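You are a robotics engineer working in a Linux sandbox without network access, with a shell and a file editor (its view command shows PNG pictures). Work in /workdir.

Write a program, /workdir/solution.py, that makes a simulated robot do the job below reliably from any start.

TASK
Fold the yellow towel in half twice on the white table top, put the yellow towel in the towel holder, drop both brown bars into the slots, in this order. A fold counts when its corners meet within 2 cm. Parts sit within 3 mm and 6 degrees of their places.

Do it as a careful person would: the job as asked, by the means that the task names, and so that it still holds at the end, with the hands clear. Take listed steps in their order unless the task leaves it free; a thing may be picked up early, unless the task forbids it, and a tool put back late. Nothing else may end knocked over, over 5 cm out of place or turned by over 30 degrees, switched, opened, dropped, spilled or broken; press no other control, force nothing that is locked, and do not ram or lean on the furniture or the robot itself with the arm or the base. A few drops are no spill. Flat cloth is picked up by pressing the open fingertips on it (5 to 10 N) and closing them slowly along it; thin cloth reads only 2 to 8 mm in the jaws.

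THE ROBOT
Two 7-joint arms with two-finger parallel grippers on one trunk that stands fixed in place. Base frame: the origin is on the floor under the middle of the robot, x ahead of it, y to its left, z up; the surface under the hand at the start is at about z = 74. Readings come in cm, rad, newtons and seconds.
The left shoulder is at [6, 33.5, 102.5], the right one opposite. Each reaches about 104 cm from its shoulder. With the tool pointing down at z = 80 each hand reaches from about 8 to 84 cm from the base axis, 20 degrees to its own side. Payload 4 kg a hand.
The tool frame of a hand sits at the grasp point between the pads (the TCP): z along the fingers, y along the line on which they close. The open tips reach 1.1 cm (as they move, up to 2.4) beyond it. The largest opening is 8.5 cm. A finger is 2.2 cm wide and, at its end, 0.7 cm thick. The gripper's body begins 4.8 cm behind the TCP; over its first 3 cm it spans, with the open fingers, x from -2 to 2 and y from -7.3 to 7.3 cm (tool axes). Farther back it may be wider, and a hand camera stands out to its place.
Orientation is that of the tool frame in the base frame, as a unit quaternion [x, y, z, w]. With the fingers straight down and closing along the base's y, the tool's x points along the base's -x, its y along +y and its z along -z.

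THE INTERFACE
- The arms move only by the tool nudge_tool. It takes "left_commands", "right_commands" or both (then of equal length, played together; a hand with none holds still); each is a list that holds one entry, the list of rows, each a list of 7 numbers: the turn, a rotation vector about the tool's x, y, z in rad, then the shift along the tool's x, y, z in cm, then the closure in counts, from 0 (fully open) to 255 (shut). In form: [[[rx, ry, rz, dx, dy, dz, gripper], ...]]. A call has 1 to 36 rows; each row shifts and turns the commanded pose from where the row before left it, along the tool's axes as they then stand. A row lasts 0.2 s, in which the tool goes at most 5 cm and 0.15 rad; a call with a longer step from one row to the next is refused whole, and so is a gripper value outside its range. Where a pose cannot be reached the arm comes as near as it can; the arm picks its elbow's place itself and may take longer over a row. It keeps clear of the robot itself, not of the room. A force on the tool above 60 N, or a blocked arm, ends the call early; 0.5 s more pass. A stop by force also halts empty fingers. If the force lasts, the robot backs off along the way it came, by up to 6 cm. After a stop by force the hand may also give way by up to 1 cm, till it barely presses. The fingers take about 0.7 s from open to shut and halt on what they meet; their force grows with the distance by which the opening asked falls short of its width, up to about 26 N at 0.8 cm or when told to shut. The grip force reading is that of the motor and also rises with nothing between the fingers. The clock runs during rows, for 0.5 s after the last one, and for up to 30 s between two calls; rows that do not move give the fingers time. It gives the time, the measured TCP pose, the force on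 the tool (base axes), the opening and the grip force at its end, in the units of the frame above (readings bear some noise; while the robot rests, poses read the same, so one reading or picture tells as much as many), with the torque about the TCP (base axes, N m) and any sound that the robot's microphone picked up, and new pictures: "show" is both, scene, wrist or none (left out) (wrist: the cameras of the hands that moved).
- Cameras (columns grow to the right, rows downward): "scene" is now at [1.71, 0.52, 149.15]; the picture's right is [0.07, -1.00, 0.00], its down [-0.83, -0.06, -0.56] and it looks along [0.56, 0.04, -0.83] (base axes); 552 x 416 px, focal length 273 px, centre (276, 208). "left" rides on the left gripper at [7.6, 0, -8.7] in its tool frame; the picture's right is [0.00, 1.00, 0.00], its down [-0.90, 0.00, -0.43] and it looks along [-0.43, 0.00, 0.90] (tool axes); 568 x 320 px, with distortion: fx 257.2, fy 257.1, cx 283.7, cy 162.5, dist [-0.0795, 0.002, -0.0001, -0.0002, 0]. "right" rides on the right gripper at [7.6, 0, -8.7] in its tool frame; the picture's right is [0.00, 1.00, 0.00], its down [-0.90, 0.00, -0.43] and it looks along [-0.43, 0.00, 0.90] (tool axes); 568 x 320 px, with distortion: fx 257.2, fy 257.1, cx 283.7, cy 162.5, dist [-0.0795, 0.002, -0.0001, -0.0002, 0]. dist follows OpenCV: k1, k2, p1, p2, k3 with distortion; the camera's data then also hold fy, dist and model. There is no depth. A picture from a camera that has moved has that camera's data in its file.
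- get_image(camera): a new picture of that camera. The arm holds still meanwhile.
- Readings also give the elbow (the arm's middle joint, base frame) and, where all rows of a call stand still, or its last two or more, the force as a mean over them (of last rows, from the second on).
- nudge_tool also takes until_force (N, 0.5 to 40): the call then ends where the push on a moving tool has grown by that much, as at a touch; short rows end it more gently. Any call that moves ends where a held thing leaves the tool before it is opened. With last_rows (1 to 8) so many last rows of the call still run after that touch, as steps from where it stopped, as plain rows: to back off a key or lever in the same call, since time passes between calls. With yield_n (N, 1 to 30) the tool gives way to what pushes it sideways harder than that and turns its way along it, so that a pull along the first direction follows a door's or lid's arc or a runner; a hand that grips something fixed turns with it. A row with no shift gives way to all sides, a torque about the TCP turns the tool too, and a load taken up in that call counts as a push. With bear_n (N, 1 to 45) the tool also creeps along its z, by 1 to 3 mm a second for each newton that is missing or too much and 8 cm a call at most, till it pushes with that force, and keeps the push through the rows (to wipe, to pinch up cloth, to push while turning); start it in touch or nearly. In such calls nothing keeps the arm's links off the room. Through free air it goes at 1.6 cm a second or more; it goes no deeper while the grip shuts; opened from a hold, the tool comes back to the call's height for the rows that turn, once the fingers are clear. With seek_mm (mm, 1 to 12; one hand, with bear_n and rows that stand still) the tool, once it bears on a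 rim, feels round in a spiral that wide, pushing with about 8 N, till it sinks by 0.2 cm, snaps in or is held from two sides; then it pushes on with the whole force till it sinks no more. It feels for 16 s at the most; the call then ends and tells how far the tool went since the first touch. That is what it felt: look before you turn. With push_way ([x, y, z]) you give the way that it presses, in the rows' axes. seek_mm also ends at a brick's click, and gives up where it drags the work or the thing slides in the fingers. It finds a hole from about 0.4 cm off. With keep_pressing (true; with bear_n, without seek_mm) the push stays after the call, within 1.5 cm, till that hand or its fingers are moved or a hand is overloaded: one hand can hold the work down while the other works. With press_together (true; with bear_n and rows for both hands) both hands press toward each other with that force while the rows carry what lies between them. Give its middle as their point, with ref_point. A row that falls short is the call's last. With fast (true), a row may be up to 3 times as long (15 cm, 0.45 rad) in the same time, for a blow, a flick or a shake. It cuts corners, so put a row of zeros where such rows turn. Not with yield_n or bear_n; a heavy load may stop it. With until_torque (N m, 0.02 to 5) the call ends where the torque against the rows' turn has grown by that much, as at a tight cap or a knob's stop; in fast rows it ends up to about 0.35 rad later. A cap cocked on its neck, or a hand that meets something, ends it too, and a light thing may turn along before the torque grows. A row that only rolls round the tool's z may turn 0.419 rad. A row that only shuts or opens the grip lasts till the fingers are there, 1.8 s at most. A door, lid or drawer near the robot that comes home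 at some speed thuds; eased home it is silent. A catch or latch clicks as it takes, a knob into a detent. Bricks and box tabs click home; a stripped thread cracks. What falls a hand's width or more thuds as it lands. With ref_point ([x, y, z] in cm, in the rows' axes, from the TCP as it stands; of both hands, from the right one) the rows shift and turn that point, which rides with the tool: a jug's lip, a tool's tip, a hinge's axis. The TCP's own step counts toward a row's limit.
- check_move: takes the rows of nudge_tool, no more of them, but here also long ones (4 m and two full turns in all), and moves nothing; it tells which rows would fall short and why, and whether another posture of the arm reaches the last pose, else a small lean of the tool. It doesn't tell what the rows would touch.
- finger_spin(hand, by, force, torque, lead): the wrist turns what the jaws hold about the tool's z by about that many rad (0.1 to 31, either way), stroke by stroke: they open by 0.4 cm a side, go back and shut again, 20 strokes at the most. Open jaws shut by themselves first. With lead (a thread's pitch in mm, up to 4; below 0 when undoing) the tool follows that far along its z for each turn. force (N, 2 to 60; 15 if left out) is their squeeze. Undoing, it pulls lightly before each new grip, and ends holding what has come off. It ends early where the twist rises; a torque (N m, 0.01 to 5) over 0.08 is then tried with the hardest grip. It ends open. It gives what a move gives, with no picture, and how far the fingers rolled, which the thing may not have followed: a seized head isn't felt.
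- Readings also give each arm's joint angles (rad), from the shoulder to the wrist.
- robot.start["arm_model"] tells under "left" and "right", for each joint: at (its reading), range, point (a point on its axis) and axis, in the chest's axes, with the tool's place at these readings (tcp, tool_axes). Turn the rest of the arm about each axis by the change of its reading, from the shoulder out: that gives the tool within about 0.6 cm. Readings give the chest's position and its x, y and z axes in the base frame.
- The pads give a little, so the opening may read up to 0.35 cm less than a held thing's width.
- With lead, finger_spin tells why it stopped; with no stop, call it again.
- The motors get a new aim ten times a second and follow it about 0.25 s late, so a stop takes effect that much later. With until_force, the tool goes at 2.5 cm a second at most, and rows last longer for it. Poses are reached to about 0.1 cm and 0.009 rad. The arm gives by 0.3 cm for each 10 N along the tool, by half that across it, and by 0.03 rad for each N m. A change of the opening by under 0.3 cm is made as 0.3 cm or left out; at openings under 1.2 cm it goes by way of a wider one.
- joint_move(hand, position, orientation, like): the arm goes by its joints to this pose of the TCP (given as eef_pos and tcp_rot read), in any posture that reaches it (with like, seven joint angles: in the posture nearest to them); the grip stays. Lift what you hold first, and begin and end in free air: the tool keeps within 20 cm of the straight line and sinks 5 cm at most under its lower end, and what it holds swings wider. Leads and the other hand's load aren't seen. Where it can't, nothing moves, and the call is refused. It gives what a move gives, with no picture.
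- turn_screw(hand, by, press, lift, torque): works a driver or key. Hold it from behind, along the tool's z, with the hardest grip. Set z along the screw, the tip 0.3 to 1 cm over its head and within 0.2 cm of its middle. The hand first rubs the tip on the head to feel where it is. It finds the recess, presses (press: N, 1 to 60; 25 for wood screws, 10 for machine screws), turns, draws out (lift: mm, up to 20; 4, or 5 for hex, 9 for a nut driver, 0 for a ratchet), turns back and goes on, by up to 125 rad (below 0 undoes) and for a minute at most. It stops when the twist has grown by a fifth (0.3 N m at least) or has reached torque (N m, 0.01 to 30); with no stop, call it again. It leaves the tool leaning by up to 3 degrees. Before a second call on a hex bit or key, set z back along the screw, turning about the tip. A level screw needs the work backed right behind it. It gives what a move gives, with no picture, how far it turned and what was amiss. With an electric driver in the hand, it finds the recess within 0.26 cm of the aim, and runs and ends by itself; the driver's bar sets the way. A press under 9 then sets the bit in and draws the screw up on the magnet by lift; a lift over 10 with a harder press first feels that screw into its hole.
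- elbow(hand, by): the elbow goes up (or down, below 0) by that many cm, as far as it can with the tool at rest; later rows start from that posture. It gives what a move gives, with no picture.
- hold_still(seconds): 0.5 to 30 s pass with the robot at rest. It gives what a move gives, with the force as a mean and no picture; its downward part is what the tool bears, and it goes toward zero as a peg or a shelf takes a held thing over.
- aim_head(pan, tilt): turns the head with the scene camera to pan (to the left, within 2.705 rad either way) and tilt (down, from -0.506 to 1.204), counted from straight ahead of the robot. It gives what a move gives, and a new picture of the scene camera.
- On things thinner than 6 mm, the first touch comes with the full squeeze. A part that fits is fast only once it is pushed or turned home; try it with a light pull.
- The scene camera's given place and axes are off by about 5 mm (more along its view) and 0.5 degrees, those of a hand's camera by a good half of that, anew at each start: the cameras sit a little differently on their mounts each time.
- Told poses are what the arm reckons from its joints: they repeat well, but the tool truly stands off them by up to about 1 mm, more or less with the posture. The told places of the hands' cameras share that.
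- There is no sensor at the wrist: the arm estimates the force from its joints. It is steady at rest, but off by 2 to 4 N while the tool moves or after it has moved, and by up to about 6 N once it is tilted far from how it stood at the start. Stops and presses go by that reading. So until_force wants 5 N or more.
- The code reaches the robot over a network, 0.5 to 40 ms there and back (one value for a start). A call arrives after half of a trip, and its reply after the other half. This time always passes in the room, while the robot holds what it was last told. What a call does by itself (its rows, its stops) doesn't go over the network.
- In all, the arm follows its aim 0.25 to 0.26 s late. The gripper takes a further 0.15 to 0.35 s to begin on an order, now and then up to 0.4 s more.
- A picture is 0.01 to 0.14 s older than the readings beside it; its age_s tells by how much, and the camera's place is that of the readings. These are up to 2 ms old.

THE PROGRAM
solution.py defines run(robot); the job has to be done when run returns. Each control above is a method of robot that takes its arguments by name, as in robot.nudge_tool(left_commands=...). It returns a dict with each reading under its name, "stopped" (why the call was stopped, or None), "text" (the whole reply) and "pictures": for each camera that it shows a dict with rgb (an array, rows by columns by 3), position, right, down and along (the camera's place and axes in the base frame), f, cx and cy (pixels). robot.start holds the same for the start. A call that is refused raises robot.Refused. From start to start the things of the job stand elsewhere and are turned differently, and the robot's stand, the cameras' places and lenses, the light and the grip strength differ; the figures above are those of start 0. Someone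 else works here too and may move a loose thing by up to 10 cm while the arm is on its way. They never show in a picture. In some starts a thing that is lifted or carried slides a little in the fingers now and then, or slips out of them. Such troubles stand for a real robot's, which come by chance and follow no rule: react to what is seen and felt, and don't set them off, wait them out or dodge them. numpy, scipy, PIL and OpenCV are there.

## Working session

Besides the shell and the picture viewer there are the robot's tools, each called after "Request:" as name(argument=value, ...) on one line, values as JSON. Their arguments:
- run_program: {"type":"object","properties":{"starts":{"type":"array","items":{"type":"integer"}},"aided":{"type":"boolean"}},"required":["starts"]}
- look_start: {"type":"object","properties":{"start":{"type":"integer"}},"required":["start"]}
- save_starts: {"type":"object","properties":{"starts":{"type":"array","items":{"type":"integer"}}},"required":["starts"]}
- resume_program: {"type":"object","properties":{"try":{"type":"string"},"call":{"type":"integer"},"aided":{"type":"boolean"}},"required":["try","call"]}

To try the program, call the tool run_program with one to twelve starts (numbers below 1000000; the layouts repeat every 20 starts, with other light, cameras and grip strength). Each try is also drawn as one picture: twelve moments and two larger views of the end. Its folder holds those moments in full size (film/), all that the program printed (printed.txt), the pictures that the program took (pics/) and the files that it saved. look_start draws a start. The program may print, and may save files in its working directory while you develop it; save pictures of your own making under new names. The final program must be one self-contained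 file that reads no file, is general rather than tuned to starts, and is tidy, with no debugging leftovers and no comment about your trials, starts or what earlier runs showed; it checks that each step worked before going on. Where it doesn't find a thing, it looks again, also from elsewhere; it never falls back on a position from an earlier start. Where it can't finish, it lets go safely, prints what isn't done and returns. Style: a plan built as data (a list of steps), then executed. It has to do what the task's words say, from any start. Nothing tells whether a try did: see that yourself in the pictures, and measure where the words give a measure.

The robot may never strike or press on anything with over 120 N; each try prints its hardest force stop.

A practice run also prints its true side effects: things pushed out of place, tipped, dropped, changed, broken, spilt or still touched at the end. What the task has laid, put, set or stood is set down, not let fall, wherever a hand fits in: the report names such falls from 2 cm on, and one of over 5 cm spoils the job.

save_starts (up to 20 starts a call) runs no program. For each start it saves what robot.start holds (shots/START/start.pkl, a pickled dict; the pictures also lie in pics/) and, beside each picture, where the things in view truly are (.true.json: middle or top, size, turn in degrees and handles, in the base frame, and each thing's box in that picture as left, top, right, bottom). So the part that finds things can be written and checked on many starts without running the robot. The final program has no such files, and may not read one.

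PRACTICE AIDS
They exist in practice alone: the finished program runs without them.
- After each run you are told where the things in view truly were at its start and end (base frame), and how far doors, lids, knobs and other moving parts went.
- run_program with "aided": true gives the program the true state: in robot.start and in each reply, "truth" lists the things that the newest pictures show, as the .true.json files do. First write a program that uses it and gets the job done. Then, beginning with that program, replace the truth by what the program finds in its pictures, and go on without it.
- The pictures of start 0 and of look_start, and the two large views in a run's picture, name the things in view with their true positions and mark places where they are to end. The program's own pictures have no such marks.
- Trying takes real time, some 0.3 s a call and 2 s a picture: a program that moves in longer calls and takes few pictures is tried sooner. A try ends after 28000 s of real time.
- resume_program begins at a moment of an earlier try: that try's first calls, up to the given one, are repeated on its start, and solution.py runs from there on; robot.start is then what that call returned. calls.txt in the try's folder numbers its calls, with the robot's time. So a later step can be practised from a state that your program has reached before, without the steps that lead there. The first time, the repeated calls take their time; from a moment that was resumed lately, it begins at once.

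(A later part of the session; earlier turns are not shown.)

```bash
cd /workdir && cat src/e_job.py
```

```text
# ---------------------------------------------------------------- what is known of the table

CALIBRATION_LOOKS = [(-7, -6, 19, 30), (0, -6, 15, 90), (7, -3, 19, 180), (8, -28, 21, 180)]


class Job:
    """The robot and the latest knowledge of where things are."""

    def __init__(self, robot):
        self.rig = Rig(robot)
        self.holder = None      # its Place
        self.bench = None       # a free spot on the table that both hands reach
        self.towel = None       # its middle
        self.filled = set()     # the sides, 1 (far) or -1 (near), whose slots hold a bar
        self.astray = []        # Places of bars that lie on the holder outside the slots

    def near_holder(self, dx, dy, z):
        return at(self.holder.middle + turn(Z * self.holder.angle) @ [dx, dy, 0], z)

    def park_right(self):
        self.rig.seat("right", np.array([36.0, -58.0, 100.0]), -QUARTER)

    def park_left(self):
        self.rig.seat("left", np.array([38.0, 24.0, 112.0]), QUARTER)

    def scene_views(self):
        """The scene camera's picture, then more of them with the arms out of the way and the head turned."""
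        yield self.rig.look("scene")
        self.park_right()
        self.park_left()
        for pan in (0.45, -0.45, 0.0):
            self.rig.robot.aim_head(pan=pan, tilt=1.0)
            yield self.rig.look("scene")

    def let_go(self):
        """Lowers what the hands hold, opens them and lifts them clear."""
        rig = self.rig
        holding = [hand for hand in HANDS if 0.12 < rig.gap(hand) < BAR_WIDTH + 0.6]
        if holding:
            rig.shift(holding, Z * (TABLE + 0.6 - min(rig.tip(hand)[2] for hand in holding)), 0, 1.0, until_force=7)
            rig.fingers(holding, [2.6, 4.0])
        for hand in HANDS:
            if rig.tip(hand)[2] < TABLE + 17:
                rig.fingers([hand], [4.0])
                rig.shift([hand], Z * (TABLE + 18 - rig.tip(hand)[2]), 4.0)


def look_at_holder(job):
    """Measures the holder's place from above, searching for it if need be; returns the view."""
    def guesses():
        if job.holder:
            yield job.holder
        yield from filter(None, (spot_holder(view, (50, 25), 25) for view in job.scene_views()))

    for job.holder in guesses():
        for height in (18, 24):
            job.rig.seat("left", job.near_holder(0, -7, TABLE + height), job.holder.angle + QUARTER)
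            view = job.rig.look("left")
            if place := measure_holder(view, job.holder):
                job.holder = place
                return view
    raise Trouble("the holder was not found")


def surveyed(job):
    return job.bench is not None


def survey(job):
    """Finds the holder and calibrates the left hand's camera on it."""
    rig = job.rig
    job.park_right()
    look_at_holder(job)
    views = []
    for dx, dy, height, yaw in CALIBRATION_LOOKS:
        rig.move({"left": tip_pose("left", job.near_holder(dx, dy, TABLE + height), np.radians(yaw), OPEN)})
        views.append(rig.look("left"))
    place, mount = fit_holder(views, job.holder, calibrate=True)
    require(place and (abs(mount) < 5 * MOUNT_PLAY).all(), "the looks at the holder do not agree")
    job.holder, rig.mounts["left"] = place, mount
    job.bench = at(place.middle + [np.clip(50 - place.middle[0], -1.5, 7), -30.5, 0], TABLE)


# ---------------------------------------------------------------- the towel

class Grip(namedtuple("Grip", "spans yaws hold")):
    """Both hands on one line across the towel, at `spans` from its middle, jaws square to the line.

    `hold` is the opening that holds the layers without crushing them together.
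    """

    def tips(self, line):
        return {hand: line.middle + span * way(line.angle) for hand, span in zip(HANDS, self.spans)}

    def poses(self, line, z, gap=None, tilts=(0, 0), toward=X, level=False):
        gap = gap or self.hold
        return {hand: tip_pose(hand, at(tip, z), line.angle + yaw, gap, np.cross(Z, toward) * np.radians(tilt), level)
                for (hand, tip), yaw, tilt in zip(self.tips(line).items(), self.yaws, tilts)}


# How a hanging towel is laid: its size along the way, how far it hangs from the fingertips, the runs before and
# after it unrolls, and the hands' tilts at the beginning and at the end.
Lay = namedtuple("Lay", "length hang lead drag tilts_first tilts_last release", defaults=[3.8])

FIRST_GRIP = Grip((13.1, -13.1), (np.pi, -np.pi), 0.0)
SECOND_GRIP = Grip((8.6, -8.6), (np.pi, 0.0), 0.0)
CARRY_GRIP = Grip((8.6, -8.6), (np.pi, 0.0), 0.0)
FIRST_LAY = Lay(TOWEL_LENGTH / 2, 19.1, 4.5, 3.5, (0, 0), (10, 10))
SECOND_LAY = Lay(TOWEL_WIDTH / 2, 13.1, 4.5, 4.5, (0, 0), (10, 25))
HOLDER_LAY = Lay(TOWEL_WIDTH / 2, 11.25, 3.5, 1.0, (15, 38), (0, 20))
TOWEL_SIZES = [(TOWEL_WIDTH, TOWEL_LENGTH), (TOWEL_LENGTH / 2, TOWEL_WIDTH), (TOWEL_LENGTH / 2, TOWEL_WIDTH / 2)]
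CLOTH_PRESS = 7
FIRST_GAP, FIRST_SHIFT = 4.2, -0.1
SECOND_GAP, SECOND_SHIFT, HEM_INSET = 4.3, 0.0, 2.15
SPINE_INSET, SPINE_REACH = 4.3, 5.2


def measure_towel(job, folds):
    """The corners of the towel's outline, seen from above; searches for it if need be."""
    def guesses():
        for _ in range(0 if job.towel is None else 3):
            yield job.towel
        for view in job.scene_views():
            if (found := spot_towel(view)) is not None:
                yield found
                yield job.towel

    rig = job.rig
    for guess in guesses():
        rig.seat("right", at(guess - [9, 28, 0], TABLE + 21), 0.0 if folds else -np.pi)
        rig.seat("left", at(guess + [TOWEL_SIZES[folds][0] / 2 - 5, 3, 0], TABLE + 21), np.pi, swivel=SWIVEL_OUT)
        view = rig.look("left")
        corners = towel_corners(view, guess, TABLE + 0.2 * (1 + folds))
        found = spot_towel(view) if corners is None else corners.mean(0)
        job.towel = guess if found is None else found
        if corners is not None and apart(guess, job.towel) < 4:
            return corners
    raise Trouble("the towel's outline was not seen")


def has_size(corners, folds, tolerance):
    return (abs(side_lengths(corners) - np.tile(TOWEL_SIZES[folds], 2)) < tolerance).all()


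def folded(job, folds):
    return has_size(measure_towel(job, folds), folds, 2.0)


def hover(job, poses, corners):
    job.rig.move(poses)
    require(cloth_areas(job.rig.look("left"), corners, 2.0)[1] < 12, "the towel has been moved")


def require_cloth(rig):
    require(all(rig.gap(hand) > 0.1 for hand in HANDS), "a hand does not hold the towel")


def finish_pinch(rig, grip):
    """Eases the press, so that the table's friction does not keep the fingers from shutting."""
    eased_off = {hand: (pose := rig.pose(hand, grip.hold))._replace(point=pose.point + Z * 0.1) for hand in HANDS}
    rig.follow([eased_off] * 5)
    require_cloth(rig)


def pinch(job, grip, line, corners, gap):
    """Presses the open fingertips on the cloth to either side of a line and shuts them along it."""
    rig = job.rig
    hover(job, grip.poses(line, TABLE + 10, gap, level=True), corners)
    rig.move(grip.poses(line, TABLE + 1, gap, level=True), 2.0)
    rig.fingers(HANDS, [gap] * 8, bear_n=CLOTH_PRESS)
    rig.fingers(HANDS, [*blend(gap, 1.2, steps(5)), grip.hold], bear_n=CLOTH_PRESS)
    finish_pinch(rig, grip)


def pinch_spine(job, grip, line, corners, reach):
    """Pinches the folded edge: one fingertip rests on the cloth at `line`, the other sweeps the edge up to it."""
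    rig = job.rig
    inward = way(line.angle + QUARTER)
    upright = grip.poses(line, TABLE, level=True)

    def poses(z, gap):
        result = {}
        for hand, tip in grip.tips(line).items():
            axes = turn(np.cross(inward, Z) * np.arcsin(0.25 / (gap + 0.7))) @ upright[hand].axes
            jaws = axes[:, 1] * np.sign(axes[:, 1] @ inward)
            result[hand] = Pose(at(tip, z) - jaws * gap / 2 - axes[:, 2] * tip_depth(gap), axes, gap)
        return result

    hover(job, poses(TABLE + 10, reach), corners)
    rig.move(poses(TABLE + 1.3, reach), 2.0)
    rig.fingers(HANDS, [reach] * 8, bear_n=CLOTH_PRESS)
    offsets = {hand: rig.pose(hand, None).point - pose.point for hand, pose in poses(TABLE, reach).items()}
    gaps = list(np.linspace(reach, 1.3, 12))
    # The fingers lag a row behind their orders, so each row's pose is that for the opening before.
    rig.follow([{hand: Pose(p.point + offsets[hand], p.axes, order) for hand, p in poses(TABLE, gap).items()}
                for gap, order in zip(gaps + [1.0] * 3, gaps[1:] + [grip.hold] * 4)], bear_n=CLOTH_PRESS)
    finish_pinch(rig, grip)


def lift(rig, grip, line, height):
    """Lifts the pinched towel till it hangs free; returns the line that the fingertips are on."""
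    rig.follow([grip.poses(line, TABLE + 0.2 + height * share) for share in steps(10)])
    require_cloth(rig)
    return Place(at(line.middle, TABLE + 0.2 + height), line.angle)


def lay_path(lay, goal, toward):
    """Fingertip places that land the hanging towel's hem, unroll the rest from there and pull it straight."""
    high, low = 3.2, 0.9
    runs = np.cumsum([0, lay.lead, 1.05 * (lay.hang - 0.8 - high), lay.drag, high - low])
    heights = [lay.hang + 2.2, lay.hang - 0.8, high, high, low]
    start = goal + toward * (lay.hang - lay.length / 2 - runs[-1])
    return [(start + toward * run + Z * np.interp(run, runs, heights), run / runs[-1])
            for run in np.unique(np.r_[np.linspace(0, runs[-1], int(runs[-1] / 0.9)), runs].round(2))]


def swing(rig, grip, line, goal, tilts_from, tilts_to, toward):
    """Carries the hanging towel, at its height, to another line."""
    z = line.middle[2]
    rig.follow([grip.poses(Place(blend(line.middle, goal.middle, s), blend(line.angle, goal.angle, s)), z,
                           tilts=blend(np.array(tilts_from), np.array(tilts_to), s), toward=toward) for s in eased(18)])
    require_cloth(rig)
    return Place(at(goal.middle, z), goal.angle)


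def lay_down(rig, grip, line, lay, goal, toward):
    """Carries the hanging towel on and lays it flat, with its middle at the goal and its fold foremost."""
    path = lay_path(lay, goal, toward)
    line = swing(rig, grip, line, Place(path[0][0], heading(toward) + QUARTER), lay.tilts_first, lay.tilts_first, toward)
    first, last = np.array(lay.tilts_first), np.array(lay.tilts_last)
    lead_in = [(blend(line.middle, path[0][0], share), 0) for share in steps(4)]
    rig.follow([grip.poses(Place(point, line.angle), point[2], tilts=blend(first, last, share ** 2), toward=toward)
                for point, share in lead_in + path])
    rig.fingers(HANDS, [1.9, lay.release])
    rig.shift(HANDS, Z * 10, lay.release)


def fold(job, grip, line, lay, goal, toward):
    """Lifts the towel by its pinched middle, so that the halves hang together, and lays them down."""
    job.towel = goal
    lay_down(job.rig, grip, lift(job.rig, grip, line, lay.hang + 4.7), lay, goal, toward)


def fold_once(job):
    far_left, near_left, near_right, far_right = corners = measure_towel(job, 0)
    require(has_size(corners, 0, 9), "the towel does not lie spread out")
    angle = heading(far_left - near_left + far_right - near_right)
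    line = Place(job.towel + way(angle + QUARTER) * FIRST_SHIFT, angle)
    pinch(job, FIRST_GRIP, line, corners, FIRST_GAP)
    fold(job, FIRST_GRIP, line, FIRST_LAY, job.bench, X)


def fold_twice(job):
    _, near_left, near_right, _ = corners = measure_towel(job, 1)
    require(has_size(corners, 1, 5), "the towel does not lie folded once")
    angle = heading(near_left - near_right) - QUARTER
    line = Place((near_left + near_right) / 2 + way(angle) * (HEM_INSET - SECOND_GRIP.spans[1])
                 + way(angle + QUARTER) * SECOND_SHIFT, angle)
    pinch(job, SECOND_GRIP, line, corners, SECOND_GAP)
    fold(job, SECOND_GRIP, line, SECOND_LAY, job.bench + Y * 2.0, -Y)


def stowed(job):
    if apart(job.towel, job.holder.middle) > HOLDER_SIZE[1] / 2:
        return False
    job.park_right()
    view = look_at_holder(job)
    rim = np.array([job.near_holder(x * HOLDER_SIZE[0] / 2, y * HOLDER_SIZE[1] / 2, HOLDER_RIM)
                    for x, y in ((1, 1), (-1, 1), (-1, -1), (1, -1))])
    within, beyond = cloth_areas(view, rim, 0.0)
    return within > np.prod(TOWEL_SIZES[2]) / 3 and beyond < 5


def stow_towel(job):
    rig, grip, lay = job.rig, CARRY_GRIP, HOLDER_LAY
    _, _, near_right, far_right = corners = measure_towel(job, 2)
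    require(has_size(corners, 2, 5) and apart(job.towel, job.holder.middle) > 19, "the towel does not lie folded on the table")
    angle = heading(far_right - near_right)
    line = Place(near_right + way(angle) * (HEM_INSET - grip.spans[1]) + way(angle + QUARTER) * SPINE_INSET, angle)
    pinch_spine(job, grip, line, corners, SPINE_REACH)
    line = lift(rig, grip, Place(line.middle - way(angle + QUARTER) * 0.5, angle), 18.8)
    halfway = Place(blend(line.middle, job.holder.middle, 0.6), job.holder.angle)
    line = swing(rig, grip, line, halfway, (0, 0), lay.tilts_first, -Y)
    rig.raise_elbow("left")
    for _ in range(3):
        line = swing(rig, grip, line, job.holder, lay.tilts_first, lay.tilts_first, -Y)
        was, job.holder = job.holder, measure_holder(rig.look("left"), job.holder) or job.holder
        if apart(was.middle, job.holder.middle) < 2:
            break
    job.towel = job.holder.middle
    lay_down(rig, grip, line, lay, job.near_holder(0, 0.3, HOLDER_FLOOR), way(job.holder.angle - QUARTER))


# ---------------------------------------------------------------- the bars

BAR_OPENING = 4.2
BAR_GRIP_HEIGHT = 0.4       # of the fingertips over the bar's underside
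TABLE_CLEARANCE = 3.2       # of a carried bar's underside
SLOT_CLEARANCE = SLOT_TOP - SLOT_BOTTOM + 1.6
SIDES = (1, -1)
LEFT_REACH = 62             # from the shoulder, with the hand upright
HANDOVER_YAW = {"left": np.pi, "right": 0.0}
HANDOVER_BACK = 3.5


def bar_pose(hand, bar, rise, gap, back=0.0, aside=0.0):
    """The hand across a bar, `rise` over the height of the grip and `back` from its middle toward the camera."""
    tip = bar.middle + turn(Z * bar.angle) @ [-back, aside, BAR_GRIP_HEIGHT + rise]
    return {hand: tip_pose(hand, tip, bar.angle, gap, level=True)}


def slot_place(job, side):
    return Place(job.near_holder(side * SLOT_OFFSET, 0, SLOT_BOTTOM), job.holder.angle + QUARTER)


def bar_ends(bar):
    along = way(bar.angle) * np.cos(bar.slope) + Z * np.sin(bar.slope)
    return bar.middle + np.outer([1, -1], along) * BAR_LENGTH / 2


def in_slot(job, bar, side):
    slot = slot_place(job, side)
    errors = (bar_ends(bar) - slot.middle) @ turn(Z * slot.angle)
    return (abs(errors[:, 1:]) < [0.6, 1.1]).all() and abs(errors[:, 0].mean()) < 1.2


def locate_bar(job, hand, bar):
    """Measures the bar that lies about here; returns its place and whether it lies on its side."""
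    rig = job.rig
    lowest = np.radians(15 if hand == "left" else -172)
    bar = bar._replace(angle=lowest + (bar.angle - lowest) % np.pi)
    rig.seat(hand, at(bar.middle - way(bar.angle) * 6.5, TABLE + 19), bar.angle)
    for _ in range(4):
        views = []
        for aside in (np.copysign(5, (SHOULDER[hand] - bar.middle) @ way(bar.angle + QUARTER)), 0):
            rig.move(bar_pose(hand, bar, 11, OPEN, back=6.5, aside=aside))
            views.append(rig.look(hand))
        was, (bar, rolled) = bar, measure_bar(views[1], views[0], bar.middle)
        require(abs(bar.middle[2] - TABLE - 4) < 6, "what was seen is no bar")
        if np.linalg.norm(was.middle - bar.middle) < 1.5 and way(was.angle) @ way(bar.angle) > 0.995:
            return (Place(at(bar.middle, TABLE), bar.angle) if lies_flat(bar) else bar), rolled
    raise Trouble("the bar does not lie still")


def bars_seated(job, count):
    """Looks which slots hold a bar, and notes any bar that lies on the holder outside them."""
    guesses = spot_bars(look_at_holder(job), at(job.holder.middle, SLOT_BOTTOM), 12)
    bars = [locate_bar(job, "left", guess)[0] for guess in guesses]
    job.filled = {side for side in SIDES for bar in bars if in_slot(job, bar, side)}
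    job.astray = [bar for bar in bars if not any(in_slot(job, bar, side) for side in SIDES)]
    return len(job.filled) >= count


def nearer_hand(bar):
    return "left" if apart(bar.middle, SHOULDER["left"]) < LEFT_REACH or bar.middle[1] > 0 else "right"


def find_loose_bar(job):
    """The hand for the next bar, the bar's place, and whether it lies on its side."""
    def guesses():
        while job.astray:
            yield job.astray.pop()
        for view in job.scene_views():
            seated = [view.on_plane(view.pixels(slot_place(job, side).middle), TABLE) for side in job.filled]
            for bar in sorted(spot_bars(view, job.bench - Y * 15, 42), key=lambda bar: -bar.middle[1]):
                if all(apart(bar.middle, other) > 5 for other in seated):
                    yield bar

    for guess in guesses():
        hand = nearer_hand(guess)
        if hand == "left":
            job.park_right()
        try:
            bar, rolled = locate_bar(job, hand, guess)
        except (Trouble, job.rig.robot.Refused):
            continue
        if not any(in_slot(job, bar, side) for side in SIDES):
            return hand, bar, rolled
    raise Trouble("no loose bar was found")


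def require_bar(rig, hand):
    require(abs(rig.gap(hand) - BAR_WIDTH) < 0.5, "the bar is not in the fingers")


def settle(rig, goal):
    """Goes to a pose and takes out what error is left."""
    rig.move(goal, 2.0)
    rig.move(goal)


def close_on_bar(rig, hand):
    rig.fingers([hand], [3.0, 2.2, 0, 0])
    require_bar(rig, hand)


def take_bar(job, hand, bar, height, back=0.0):
    """Grips a bar and lifts its underside to a height; returns how far back of its middle it is held."""
    rig = job.rig
    settle(rig, bar_pose(hand, bar, 3, BAR_OPENING, back))
    rig.move(bar_pose(hand, bar, 0, BAR_OPENING, back), 0.5, until_force=10)
    require(rig.tip(hand)[2] < bar.middle[2] + BAR_HEIGHT - 0.7, "the fingers met something")
    close_on_bar(rig, hand)
    held = (bar.middle - rig.tip(hand)) @ way(bar.angle)
    rig.shift([hand], Z * (height - bar.middle[2]), 0)
    require_bar(rig, hand)
    return held


def set_bar_down(job, hand, goal, back):
    rig = job.rig
    rig.move(bar_pose(hand, goal, TABLE_CLEARANCE, 0, back), 2.0)
    require_bar(rig, hand)
    rig.move(bar_pose(hand, goal, 0.05, 0, back), 0.4, until_force=7)
    rig.fingers([hand], [2.6, BAR_OPENING])
    rig.shift([hand], Z * 14, BAR_OPENING, 2.5)
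    job.park_right()
    return goal


def lies_flat(bar):
    return (bar_ends(bar)[:, 2] < TABLE + 1.1).all()


def bring_to_bench(job, hand, bar):
    """Sets a bar down where the left hand reaches it; returns that place."""
    goal = Place(job.bench, np.copysign(QUARTER, SHOULDER[hand][1]))
    droop = abs(np.sin(bar.slope)) * BAR_LENGTH / 2
    height = TABLE + TABLE_CLEARANCE if lies_flat(bar) else max(bar.middle[2], SLOT_TOP) + droop + 1.5
    held = take_bar(job, hand, bar, height)
    job.rig.move(bar_pose(hand, goal, height - TABLE, 0, held), 2.0)
    return set_bar_down(job, hand, goal, held)


def roll_upright(job, giver, bar):
    """Passes a bar that lies on its side to the other hand, the two at a right angle, and sets it on the bench."""
    rig, taker = job.rig, "left" if giver == "right" else "right"
    places = {hand: Place(job.bench, yaw) for hand, yaw in HANDOVER_YAW.items()}
    axis = job.bench + Z * (TABLE_CLEARANCE + BAR_HEIGHT / 2)

    def leaning(hand, away, gap):
        point, axes, _ = bar_pose(hand, places[hand], TABLE_CLEARANCE + away, gap, HANDOVER_BACK)[hand]
        roll = turn(-X * np.copysign(QUARTER / 2, SHOULDER[hand][1]))
        return {hand: Pose(axis + roll @ (point - axis), roll @ axes, gap)}

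    take_bar(job, giver, bar, TABLE + TABLE_CLEARANCE, HANDOVER_BACK)
    rig.move(bar_pose(giver, places[giver], TABLE_CLEARANCE, 0, HANDOVER_BACK), 2.0)
    rig.move(leaning(giver, 0, 0), 2.0)
    rig.seat(taker, at(job.bench + Y * np.copysign(28, SHOULDER[taker][1]), TABLE + 24), HANDOVER_YAW[taker])
    require_bar(rig, giver)
    rig.move(leaning(taker, 9, BAR_OPENING))
    rig.move(leaning(taker, 0, BAR_OPENING), 1.0, until_force=10)
    close_on_bar(rig, taker)
    rig.fingers([giver], [2.6, BAR_OPENING])
    rig.move(leaning(giver, 24, BAR_OPENING), 2.5)
    return set_bar_down(job, taker, places[taker], HANDOVER_BACK)


def line_up(job, side, held):
    """Holds the bar over its slots, following the holder if that has been moved."""
    rig = job.rig
    for _ in range(5):
        settle(rig, bar_pose("left", slot_place(job, side), SLOT_CLEARANCE, 0, back=held))
        require_bar(rig, "left")
        place, _ = fit_holder([rig.look("left")], job.holder)
        if place is None:
            rig.move(bar_pose("left", slot_place(job, 0), 13, 0, back=7), 2.0)
            place = measure_holder(rig.look("left"), job.holder)
            require(place, "the holder is not where it was seen")
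        was, job.holder = job.holder, place
        if apart(was.middle, place.middle) < 0.5:
            return
    raise Trouble("the holder does not stand still")


def slot_bar(job):
    rig, side = job.rig, max(set(SIDES) - job.filled)
    hand, bar, rolled = find_loose_bar(job)
    for _ in range(3):
        if hand == "left" and lies_flat(bar) and not rolled:
            break
        guess = (roll_upright if rolled and lies_flat(bar) else bring_to_bench)(job, hand, bar)
        hand, (bar, rolled) = "left", locate_bar(job, "left", guess)
    require(lies_flat(bar) and not rolled, "the bar does not lie upright on the table")
    held = take_bar(job, "left", bar, SLOT_BOTTOM + SLOT_CLEARANCE)
    line_up(job, side, held)
    settle(rig, bar_pose("left", slot_place(job, side), SLOT_CLEARANCE - 0.8, 0, back=held))
    rig.move(bar_pose("left", slot_place(job, side), 0, 0, back=held), 0.25, until_force=5)
    require_bar(rig, "left")
    if rig.tip("left")[2] > SLOT_BOTTOM + BAR_GRIP_HEIGHT + 0.7:
        rig.fingers(["left"], [0] * 3, bear_n=8, seek_mm=4)
    rig.fingers(["left"], [2.6, BAR_OPENING])
    rig.shift(["left"], Z * 10, BAR_OPENING)


def hands_clear(job):
    return all(job.rig.tip(hand)[2] > TABLE + 24 for hand in HANDS)


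def clear_hands(job):
    job.park_right()
    job.park_left()
```

```bash
cd /workdir && cat src/f_plan.py src/z_dbg.py src/x7.py build.sh var.sh res.sh last.sh mkres2.py
```

```text
# ---------------------------------------------------------------- the plan

# A step's action is repeated till its check passes, `tries` times at the most.
Step = namedtuple("Step", "name action check tries")

PLAN = [
    Step("find the holder", survey, surveyed, 4),
    Step("fold the towel in half", fold_once, partial(folded, folds=1), 3),
    Step("fold the towel in half again", fold_twice, partial(folded, folds=2), 3),
    Step("put the towel in the holder", stow_towel, stowed, 3),
    Step("set one bar into its slots", slot_bar, partial(bars_seated, count=1), 15),
    Step("set the other bar into its slots", slot_bar, partial(bars_seated, count=2), 15),
    Step("take the hands away", clear_hands, hands_clear, 2),
]


def guarded(job, name, action):
    """Runs an action; if it gets into trouble, says so and frees the hands."""
    troubles = (Trouble, job.rig.robot.Refused)
    try:
        return action(job)
    except troubles as trouble:
        print(f"{name}: {trouble}")
    with suppress(*troubles):
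        job.let_go()
    return None


def attempt(job, step):
    for _ in range(step.tries):
        guarded(job, step.name, step.action)
        if guarded(job, step.name, step.check):
            return True
    return False


def run(robot):
    job = Job(robot)
    for index, step in enumerate(PLAN):
        if not attempt(job, step):
            guarded(job, "take the hands away", clear_hands)
            print("Not done:", "; ".join(later.name for later in PLAN[index:-1]))
            return
    print("Done.")

# ---- debug wrapper
import pickle, sys, traceback
LOG=open('log.txt','w'); HIST=[]; TR={}; NP=[0]; TAG=['']
def log(*a): _print(*a,file=LOG,flush=True)
def f2(v,n=2): return str(np.round(np.array(v,float),n).tolist()).replace(' ','')
class Spy:
    def __init__(s,r): s.r=r; s.start=r.start; s.Refused=r.Refused; s.n=0; s.note(r.start)
    def note(s,r):
        if r.get('pictures') and r.get('truth'):
            seen={}
            for t in r['truth']:
                if 'centre' in t: seen.setdefault(t['name'],{})[tuple(t['centre'])]=t
            TR.update({k:list(v.values()) for k,v in seen.items()})
    def __getattr__(s,name):
        def call(**k):
            r=getattr(s.r,name)(**k); s.n+=1; s.note(r)
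            HIST.append(dict(n=s.n,tag=TAG[0],name=name,kw={a:b for a,b in k.items()},r={a:b for a,b in r.items() if a!='pictures'},pic={c:{a:b for a,b in p.items() if a!='rgb'} for c,p in (r.get('pictures') or {}).items()}))
            if r.get('stopped'): log('   #%d STOP'%s.n,r['stopped'][:110])
            for l in r.get('text','').split('\n'):
                if 'out of reach' in l: log('   #%d'%s.n,l[:150])
            return r
        return call
def wrap(name,after):
    f=globals()[name]
    def g(*a,**k):
        r=f(*a,**k)
        try: after(r,*a,**k)
        except Exception as e: log('   dbg error',name,repr(e))
        return r
    globals()[name]=g
def spread():
    c=np.array(TR['yellow towel'][0]['own_corners']); return c,np.linalg.norm(c[:,None]-c[None],axis=2)
def _towel(r,job,*a):
    c,d=spread(); o=np.array(TR['yellow towel'][0]['corners'])
    log(' #%d towel'%SPY.n,'sides',f2(side_lengths(r),1),'mid-err',f2((r.mean(0)-o.mean(0))[:2],1),'own',f2(c[[3,2,1]]-c[0],1),'F1 %.1f %.1f M %.1f'%(d[0,3],d[1,2],d.max()),'top',TR['yellow towel'][0]['top_z'])
def _holder(r,job,*a):
    t=TR['towel holder'][0]; r=job.holder
    log(' #%d holder'%SPY.n,f2((r.middle-t['centre'])[:2]),'%.2f'%np.degrees(r.angle),t['yaw'],f2(t['centre'][:2],1))
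def _bar(r,job,hand,g):
    b,rolled=r; t=min(TR['holder bar'],key=lambda t:apart(t['centre'],b.middle))
    log(' #%d bar'%SPY.n,hand,f2(np.array(t['centre'])-at(job.holder.middle,0),1),'err',f2(b.middle+Z-t['centre']),'%.1f'%((np.degrees(b.angle)-t['yaw']+90)%180-90),'slope %.0f'%np.degrees(b.slope),'tilt',t['tilt'],'ROLLED'*int(rolled))
def _cloth(r,rig,*a):
    rig.robot.get_image(camera='right'); log('   #%d gaps'%SPY.n,rig.gap('left'),rig.gap('right'),rig.state['left_grasp_force'],rig.state['right_grasp_force'])
def _stowed(r,job):
    c,d=spread(); log(' #%d stowed'%SPY.n,r,'M %.1f'%d.max(),'mid',f2((np.array(TR['yellow towel'][0]['centre'])-TR['towel holder'][0]['centre'])[:2],1),'top',TR['yellow towel'][0]['top_z'])
def _hang(r,rig,*a):
    rig.robot.get_image(camera='right'); c,d=spread(); log('   #%d hang'%SPY.n,f2(c[[3,2,1]]-c[0],1),'gaps',rig.gap('left'),rig.gap('right'),rig.state['left_grasp_force'],rig.state['right_grasp_force'])
wrap('lift',_hang)
wrap('measure_towel',_towel); wrap('look_at_holder',_holder); wrap('line_up',_holder); wrap('locate_bar',_bar); wrap('finish_pinch',_cloth); wrap('stowed',_stowed)
PLAN=[s._replace(check=stowed) if s.name.startswith('put') else s for s in PLAN]
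_run=run; _attempt=attempt
def attempt(job,step):
    TAG[0]=step.name; log('#%d t=%.0f'%(SPY.n,job.rig.state['t']),step.name); ok=_attempt(job,step)
    if step.action is survey and ok: m=job.rig.mounts['left']; log('  mount',f2(np.degrees(m[:3])),f2(m[3:])); _holder(0,job)
    pickle.dump(HIST,open('hist.pkl','wb')); return ok
_print=print
def print(*a): log('  PRINT',*a); _print(*a)
def run(robot):
    global SPY
    SPY=Spy(robot)
    try: _run(SPY)
    except Exception: log(traceback.format_exc()); raise
    finally:
        pickle.dump(HIST,open('hist.pkl','wb'))
        away(robot)
def away(robot):
    try:
        r=Rig(robot); r.state=robot.hold_still(seconds=0.5); r.seat('right',np.array([30,-65.,100]),-QUARTER); r.seat('right',np.array([3,-78.,92]),-QUARTER)
        robot.get_image(camera='right'); robot.aim_head(pan=2.0,tilt=-0.4)
    except Exception as e: log('end',e)
D=dict(press=7,n=5,pre=0.,pull=0.,ease=0.1,at=0,first=0,gap=None,lat=None,inset=2.15)
V={}
def pinch(job, grip, line, corners, gap):
    rig=job.rig; W=dict(D,**V.get(1 if grip.yaws[1] else 2,{})); gap=W['gap'] or gap
    hover(job, grip.poses(line, TABLE + 10, gap, level=True), corners)
    rig.move(grip.poses(line, TABLE + 1, gap, level=True), 2.0)
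    rig.fingers(HANDS, [gap] * 8, bear_n=W['press'])
    u=way(line.angle); sg=dict(left=1,right=-1); P={h:rig.pose(h,gap) for h in HANDS}
    def row(out,g,dz=0): return {h:Pose(p.point+u*sg[h]*out/2+Z*dz,p.axes,max(g,W['hold'])) for h,p in P.items()}
    rows=[row(W['pre']*s,gap) for s in steps(4)] if W['pre'] else []
    end=W['at'] or 1.2
    rows+=[row(W['pre']+W['pull']*s,blend(gap,end,s)) for s in steps(W['n'])]+[row(W['pre']+W['pull'],end if W['at'] else 0)]
    rig.follow(rows,bear_n=W['press'])
    P={h:rig.pose(h,gap) for h in HANDS}
    rig.follow([row(0,g,W['ease']) for g in ([end,end,1.2,1.2] if W['at'] else [])+[0]*6])
    require_cloth(rig); _cloth(0,rig); GROW[0]=(W['pre']+W['pull'])/2
GROW=[0]
_fold=fold
def fold(job, grip, line, lay, goal, toward):
    _fold(job,grip._replace(hold=dict(D,**V.get(1 if grip.yaws[1] else 2,{}))['hold'],spans=(grip.spans[0]+GROW[0],grip.spans[1]-GROW[0])),line,lay,goal,toward)
def run(robot):
    global SECOND_SHIFT,HEM_INSET,SPINE_INSET,SPINE_REACH,HOLDER_LAY,FIRST_GRIP
    job,name=resumed(robot); V.update(VAR); log('VAR',VAR)
    SPINE_INSET,SPINE_REACH=7.6,8.5; HOLDER_LAY=HOLDER_LAY._replace(hang=7.5,release=7.6,drag=2.6)
    W=V.get(2,{}); SECOND_SHIFT=W.get('lat') or 0; HEM_INSET=W.get('inset',2.15)
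    try:
        if 1 in V: TAG[0]='fold'; fold_once(job)
        if 2 in V: TAG[0]='fold again'; fold_twice(job)
        if 3 in V: TAG[0]='put'; stow_towel(job); stowed(job)
        else: measure_towel(job,max(V))
    except (Trouble,robot.Refused) as e: log('trouble',e)
    pickle.dump(HIST,open('hist.pkl','wb')); away(robot)
D.update(sweep=0,sz=1.2,rel=3.8,low=0.9,tl=None,rise=0.,back=0,hold=0.)
def lay_path(lay, goal, toward):
    high, low = 3.2, CUR['low']
    runs = np.cumsum([0, lay.lead, 1.05 * (lay.hang - 0.8 - high), lay.drag, high - low])
    heights = [lay.hang + 2.2, lay.hang - 0.8, high, high, low]
    start = goal + toward * (lay.hang - lay.length / 2 - runs[-1])
    return [(start + toward * run + Z * np.interp(run, runs, heights), run / runs[-1])
            for run in np.unique(np.r_[np.linspace(0, runs[-1], int(runs[-1] / 0.9)), runs].round(2))]
CUR={}
def lay_down(rig, grip, line, lay, goal, toward):
    k=1 if grip.yaws[1] else 2 if lay.hang>12 else 3; W=dict(D,**V.get(k,{})); CUR.update(W); rel=lay.release if k==3 else W['rel']
    path = lay_path(lay, goal, toward)
    line = swing(rig, grip, line, Place(path[0][0], heading(toward) + QUARTER), lay.tilts_first, lay.tilts_first, toward)
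    first, last = np.array(lay.tilts_first), np.array(W['tl'] or lay.tilts_last)
    lead_in = [(blend(line.middle, path[0][0], share), 0) for share in steps(4)]
    rig.follow([grip.poses(Place(point, line.angle), point[2], tilts=blend(first, last, share ** 2), toward=toward)
                for point, share in lead_in + path])
    def peek(w):
        rig.robot.get_image(camera='right'); c,d=spread(); log('   #%d'%SPY.n,w,f2(c[[3,2,1]]-c[0],1),'top',TR['yellow towel'][0]['top_z'])
    peek('end')
    if W['back']:
        P={h:rig.pose(h,0) for h in HANDS}
        def row(g,b): return {h:Pose(p.point+Z*abs(p.axes[2,1])*max(g-0.4,0)/2-p.axes[:,2]*b,p.axes,g) for h,p in P.items()}
        rig.follow([row(1.4,0),row(2.0,0),row(2.4,0),row(2.4,0)]+[row(2.4,b) for b in np.arange(1,W['back']+.1)]); peek('open'); rig.shift(HANDS,Z*5,2.4); return
    rig.fingers(HANDS, [1.9, rel]); peek('open')
    if W['sweep']:
        end=path[-1][0]
        rig.follow([grip.poses(Place(end+toward*W['sweep']*s,line.angle),goal[2]+W['sz']+W['rise']*s,rel,tilts=last*(1-s),toward=toward) for s in steps(int(W['sweep']/0.5))]); peek('swept')
    rig.shift(HANDS, Z * 10, rel)

_pinch=pinch
D.update(rgap=None,rin=2.15,pics=1)
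def pinch(job, grip, line, corners, gap):
    rig=job.rig; W=dict(D,**V.get(1 if grip.yaws[1] else 2,{})); gap=W['gap'] or gap
    if not W['first']: return _pinch(job, grip, line, corners, gap)
    hover(job, grip.poses(line, TABLE + 10, gap, level=True), corners)
    rig.move(grip.poses(line, TABLE + 3, gap, level=True), 2.0)
    for h,g,up in (('left',gap,W['first']),('right',W['rgap'] or gap,0.1)):
        rig.move({h:grip.poses(line, TABLE + 1, g, level=True)[h]}, 1.0)
        rig.fingers([h], [g] * 8, bear_n=W['press'])
        rig.fingers([h], [*blend(g,1.2,steps(W['n'])),0], bear_n=W['press'])
        p=rig.pose(h,0); rig.follow([{h:p._replace(point=p.point+Z*0.1)}]*5+[{h:p._replace(point=p.point+Z*up)}])
        if h=='left': rig.robot.get_image(camera='right'); log('   #%d left shut'%SPY.n,rig.gap('left'))
    require_cloth(rig); _cloth(0,rig); GROW[0]=0
_run3=run
def run(robot):
    global SECOND_GRIP,HEM_INSET
    rin=VAR.get(2,{}).get('rin',2.15); SECOND_GRIP=SECOND_GRIP._replace(spans=(8.6,rin-10.75)); VAR.get(2,{})['inset']=rin
    _run3(robot)
#!/bin/bash
cd /workdir; cat src/a_base.py src/b_view.py src/c_find.py src/d_rig.py src/e_job.py src/f_plan.py > final.py
if [ "$1" = final ]; then cp final.py solution.py; else cat final.py src/z_dbg.py $1 > solution.py; fi
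#!/bin/bash
cd /workdir; echo "VAR={$1}" > src/var.py; ./build.sh "src/r1.py src/var.py src/x7.py"; python3 -c "import ast;ast.parse(open('solution.py').read())"; date +%T
#!/bin/bash
cd /workdir; for d in $(ls -d runs/* | tail -$1); do r=${d##*/}; echo "$r $(sed -n 2p $d/log.txt) $(grep -h 'trouble\|STOP' $d/log.txt | cut -c1-80) top $(grep -o 'top 7[0-9.]*' $d/log.txt | cut -c5- | tr '\n' ' ')"; grep -h " end \| open \| swept \| shut \| low " $d/log.txt | cut -c1-150; python3 t17.py ${r%%_*} | tail -n +2; done; date +%T
#!/bin/bash
# last.sh N : logs of the last N run folders
for d in $(ls -d /workdir/runs/* | tail -$1); do echo == ${d##*/}; grep -v "holder \[" $d/log.txt | cut -c1-${2:-150}; done
# mkres2.py run_start:call ... -> header with resumed(robot) that restores the job's knowledge
import sys,pickle,re,numpy as np
S=pickle.load(open('shots/0/start.pkl','rb')); T={}
for a in sys.argv[1:]:
    name,n=a.split(':'); r,s=name.split('_'); d=f'runs/{r}_start{s}'; H=pickle.load(open(d+'/hist.pkl','rb')); h=H[int(n)-1]; L=open(d+'/log.txt').read()
    mt=re.search(r'mount (\[.*?\]) (\[.*?\])',L); ho=re.findall(r'holder \[.*?\] (\S+) \S+ (\[.*?\])',L)[-1]
    tw=[t for x in H[:int(n)] for t in x['r'].get('truth',[]) if t['name']=='yellow towel' and 'centre' in t][-1]
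    T[a]=(list(h['r']['left_eef_pos'])+[h['r']['t']],np.r_[np.radians(eval(mt[1])),eval(mt[2])].round(5).tolist(),eval(ho[1]),float(ho[0]),tw['centre'])
print('ARM=%r\nCHEST=%r\nSTATES=%r'%(S['arm_model'],S['chest position'],T))
print('''def resumed(robot):
    global SPY
    robot.start.setdefault('arm_model',ARM); robot.start.setdefault('chest position',CHEST)
    SPY=Spy(robot); job=Job(SPY)
    name=min(STATES,key=lambda k:np.linalg.norm(np.array(STATES[k][0][:3])-robot.start['left_eef_pos'])); _,m,h,a,t=STATES[name]
    job.rig.mounts['left']=np.array(m); job.holder=Place(at(h,TABLE),np.radians(a)); job.towel=at(t,TABLE)
    job.bench=at(job.holder.middle+[np.clip(50-h[0],-1.5,7),-30.5,0],TABLE); log(name); return job,name
''')
```

```bash
cd /workdir && cat t24.py && python3 t24.py 020 055 && cat t17.py
```

```text
import sys,pickle,glob,numpy as np
from t14 import tw,tip
from scipy.spatial.transform import Rotation as Rot
def f(v,n=1): return '['+' '.join('%.*f'%(n,x) for x in v)+']'
for d in sorted(glob.glob('runs/*_start*')):
    if not sys.argv[1]<=d[5:8]<=sys.argv[2]: continue
    try: H=pickle.load(open(d+'/hist.pkl','rb'))
    except Exception: continue
    for i,h in enumerate(H):
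        k=h['kw']
        if not(k.get('bear_n') and 'left_commands' in k and 'right_commands' in k): continue
        g=[r[6] for r in k['left_commands'][0]]
        if not(g[-1]>250 and g[0]<250): continue
        c=[tw(x['r']) for x in H[:i] if x['pic'] and tw(x['r']) is not None][-1]
        if np.linalg.norm(c[0]-c[3])<38: continue
        E=[tw(x['r']) for x in H[i:] if x['pic'] and tw(x['r']) is not None]
        R0,R=H[i-1]['r'],H[i+1]['r']; p,_=tip(R0,'right'); q,_=tip(R0,'left'); u=(q-p)*[1,1,0]; u/=np.linalg.norm(u); n=np.cross([0,0,1],u)
        p1,q1=tip(R,'right')[0],tip(R,'left')[0]
        laid=([e for e in E[1:] if e[:,2].max()<76.5]+[E[0]])[0]; take=abs((c-p)@n)-abs((E[0]-p)@n)
        a=laid[0]-laid[1]; a[2]=0; a/=np.linalg.norm(a); b=np.cross([0,0,1],a)
        ln=[np.degrees(np.arcsin(-Rot.from_quat(R0[x+'_tcp_rot']).as_matrix()[:,2]@-u)) for x in('left','right')]
        print(d[5:].replace('start',''),'g%.1f n%d'%(R0['left_finger_gap'],len(g)),'lean',f(ln,0),'lat',f([(q-(c[0]+c[3])/2)@n,(p-(c[1]+c[2])/2)@n],2),'sp',f([(q-c.mean(0))@u,(p-c.mean(0))@u]),'sh',f([(q1-q)@n,(p1-p)@n],2),'g%.2f/%.2f'%(R['left_finger_gap'],R['right_finger_gap']),'take',f(take[[0,3,1,2]]),'len',f([(laid[3]-laid[0])@b,(laid[2]-laid[1])@b]),'skew',f([(laid[3]-laid[0])@a,(laid[2]-laid[1])@a]))
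        break
020_0 g3.5 n6 lean [10 0] lat [-0.09 -0.03] sp [13.4 -13.1] sh [0.12 -0.02] g0.24/0.29 take [1.4 1.5 1.6 1.7] len [-0.8 -0.6] skew [-0.1 0.2]
020_1 g3.4 n6 lean [0 -0] lat [1.07 -2.20] sp [13.1 -13.1] sh [-0.10 0.16] g0.28/0.25 take [1.7 1.4 1.5 3.3] len [1.7 -5.7] skew [-5.8 -4.6]
020_10 g4.3 n6 lean [0 0] lat [0.05 0.01] sp [13.1 -13.3] sh [0.01 0.02] g0.24/0.24 take [1.7 1.7 1.6 1.8] len [-0.7 -0.5] skew [0.1 0.4]
020_14 g4.7 n6 lean [3 -0] lat [-0.43 -0.40] sp [13.1 -13.2] sh [0.05 0.08] g0.32/0.29 take [2.0 1.8 2.0 2.5] len [-0.3 -0.6] skew [0.1 0.3]
020_15 g4.7 n6 lean [0 0] lat [0.35 0.27] sp [13.3 -13.1] sh [-0.10 0.19] g0.30/0.23 take [1.7 1.8 2.4 3.6] len [-0.3 0.3] skew [0.5 0.8]
020_19 g4.6 n6 lean [2 -0] lat [-0.34 -0.39] sp [13.4 -12.9] sh [-0.02 0.09] g0.25/0.25 take [2.0 1.7 1.6 1.7] len [-0.5 -1.1] skew [-0.3 0.1]
020_2 g3.4 n6 lean [0 0] lat [-0.65 -0.68] sp [13.1 -13.1] sh [-0.03 0.00] g0.40/0.19 take [1.7 1.4 1.6 3.5] len [-3.2 -2.4] skew [-0.2 -0.0]
020_3 g4.0 n6 lean [6 -0] lat [-0.23 -0.15] sp [13.5 -12.9] sh [0.03 0.06] g0.28/0.28 take [1.9 1.6 1.6 1.7] len [-0.5 -0.9] skew [-0.3 0.1]
020_5 g4.0 n6 lean [0 0] lat [0.42 -1.22] sp [13.1 -13.1] sh [-0.14 -0.03] g0.25/0.25 take [1.6 1.8 1.4 1.9] len [-0.4 -4.4] skew [-2.6 -1.9]
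020_6 g4.0 n6 lean [0 0] lat [0.06 -3.28] sp [13.0 -13.3] sh [-0.05 0.14] g0.28/0.28 take [2.1 1.6 1.5 1.8] len [-0.8 -7.8] skew [-4.8 -3.5]
020_7 g4.3 n6 lean [10 0] lat [-0.25 -0.09] sp [13.5 -12.9] sh [0.01 0.10] g0.23/0.23 take [1.8 1.6 1.6 1.8] len [-0.7 -0.4] skew [0.1 0.3]
029_20 g4.3 n6 lean [10 0] lat [-0.10 0.09] sp [13.4 -13.0] sh [-0.02 -0.02] g0.44/0.29 take [2.0 1.4 1.5 1.9] len [-0.6 -0.5] skew [-0.0 0.4]
029_21 g4.2 n6 lean [-0 0] lat [-0.14 -0.18] sp [13.0 -13.1] sh [-0.00 0.12] g0.28/0.28 take [1.8 1.6 1.6 1.7] len [-0.3 -0.5] skew [-0.1 0.4]
029_22 g4.3 n6 lean [0 -0] lat [-0.09 -0.04] sp [12.8 -13.4] sh [-0.09 0.01] g0.45/0.35 take [1.7 1.7 1.6 1.9] len [-0.2 -0.6] skew [-0.1 0.4]
029_23 g4.2 n6 lean [5 0] lat [-0.15 -0.07] sp [13.2 -13.1] sh [-0.09 0.03] g0.27/0.27 take [2.0 1.6 1.5 1.7] len [-0.6 -0.5] skew [-0.1 0.3]
029_24 g4.2 n6 lean [0 0] lat [-0.04 -0.08] sp [13.1 -13.1] sh [-0.03 0.06] g0.27/0.27 take [1.8 1.7 1.7 2.7] len [-0.4 -1.1] skew [-0.6 -0.2]
029_25 g4.3 n6 lean [0 0] lat [-0.08 -0.01] sp [13.1 -13.1] sh [0.06 0.07] g0.33/0.33 take [1.7 1.7 1.6 2.5] len [-0.3 -0.7] skew [-0.4 -0.0]
029_26 g4.2 n6 lean [0 0] lat [-0.17 -0.16] sp [13.1 -13.2] sh [0.00 0.03] g0.24/0.27 take [1.8 1.7 1.6 1.7] len [-0.4 -0.6] skew [-0.1 0.4]
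029_27 g4.2 n6 lean [9 0] lat [-0.14 -0.07] sp [13.2 -13.3] sh [-0.11 0.09] g0.37/0.30 take [2.1 1.4 1.5 1.8] len [-0.7 -0.6] skew [0.0 0.2]
029_28 g4.2 n6 lean [0 0] lat [-0.10 -0.17] sp [13.2 -13.0] sh [0.07 0.06] g0.33/0.29 take [1.7 1.7 1.6 1.7] len [-0.4 -0.8] skew [-0.3 0.2]
029_29 g4.2 n6 lean [0 0] lat [-0.29 -0.09] sp [13.2 -13.1] sh [0.10 0.07] g0.28/0.28 take [1.9 1.7 1.6 2.5] len [-0.3 -1.2] skew [-0.5 -0.2]
029_30 g4.2 n6 lean [1 0] lat [-0.21 -0.11] sp [13.1 -13.1] sh [0.08 0.05] g0.28/0.28 take [1.8 1.6 1.6 1.7] len [-0.3 -0.5] skew [-0.0 0.5]
029_31 g4.2 n6 lean [1 0] lat [0.14 0.05] sp [13.0 -13.3] sh [-0.05 -0.01] g0.28/0.28 take [1.6 1.8 1.5 1.8] len [-0.4 -0.4] skew [-0.1 0.3]
031_24 g4.2 n15 lean [0 0] lat [-0.06 -0.06] sp [13.0 -13.1] sh [-0.10 0.03] g0.27/0.27 take [1.8 1.7 1.6 1.9] len [-0.4 -1.2] skew [-0.3 0.1]
032_29 g4.2 n15 lean [0 -0] lat [-0.30 -0.14] sp [13.2 -13.0] sh [0.01 0.04] g0.28/0.28 take [2.1 1.5 1.5 2.0] len [-0.1 -0.9] skew [-0.4 -0.1]
033_24 g4.2 n15 lean [0 0] lat [-0.16 -0.05] sp [13.2 -13.1] sh [-0.03 0.00] g0.27/0.27 take [1.8 1.6 1.6 1.9] len [-0.2 -1.1] skew [-0.5 -0.1]
034_24 g4.2 n15 lean [0 0] lat [-0.23 -0.10] sp [13.2 -13.1] sh [-0.04 0.09] g0.27/0.24 take [1.9 1.6 1.5 2.0] len [-0.4 -1.2] skew [-0.3 0.2]
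040_24 g4.2 n6 lean [0 0] lat [18.79 18.87] sp [13.1 -13.2] sh [-0.03 0.06] g0.27/0.27 take [2.0 1.3 1.7 1.5] len [-38.4 -38.2] skew [0.2 -0.0]
049_24 g4.2 n13 lean [0 15] lat [-0.15 -0.15] sp [5.5 -9.2] sh [-0.01 0.05] g0.19/0.19 take [1.9 1.5 1.7 2.0] len [-38.3 -37.7] skew [-0.8 -0.2]
050_24 g4.2 n13 lean [0 15] lat [-0.14 -0.15] sp [7.5 -11.1] sh [0.00 0.02] g0.24/0.35 take [1.8 1.5 1.5 2.0] len [-38.4 -37.9] skew [-0.3 0.3]
051_24 g4.2 n13 lean [0 10] lat [-0.13 -0.13] sp [9.4 -9.3] sh [-0.03 0.02] g0.19/0.27 take [1.8 1.5 1.6 3.0] len [-38.4 -36.8] skew [-0.7 -0.4]Traceback (most recent call last):
  File "/workdir/t24.py", line 17, in <module>
    R0,R=H[i-1]['r'],H[i+1]['r']; p,_=tip(R0,'right'); q,_=tip(R0,'left'); u=(q-p)*[1,1,0]; u/=np.linalg.norm(u); n=np.cross([0,0,1],u)
                                      ~~~^^^^^^^^^^^^
  File "/workdir/t14.py", line 8, in tip
    M=Ro.from_quat(R[hand+'_tcp_rot']).as_matrix(); return np.array(R[hand+'_eef_pos'])+M[:,2]*depth(R[hand+'_finger_gap']),M
                   ~^^^^^^^^^^^^^^^^^
KeyError: 'right_tcp_rot'
```

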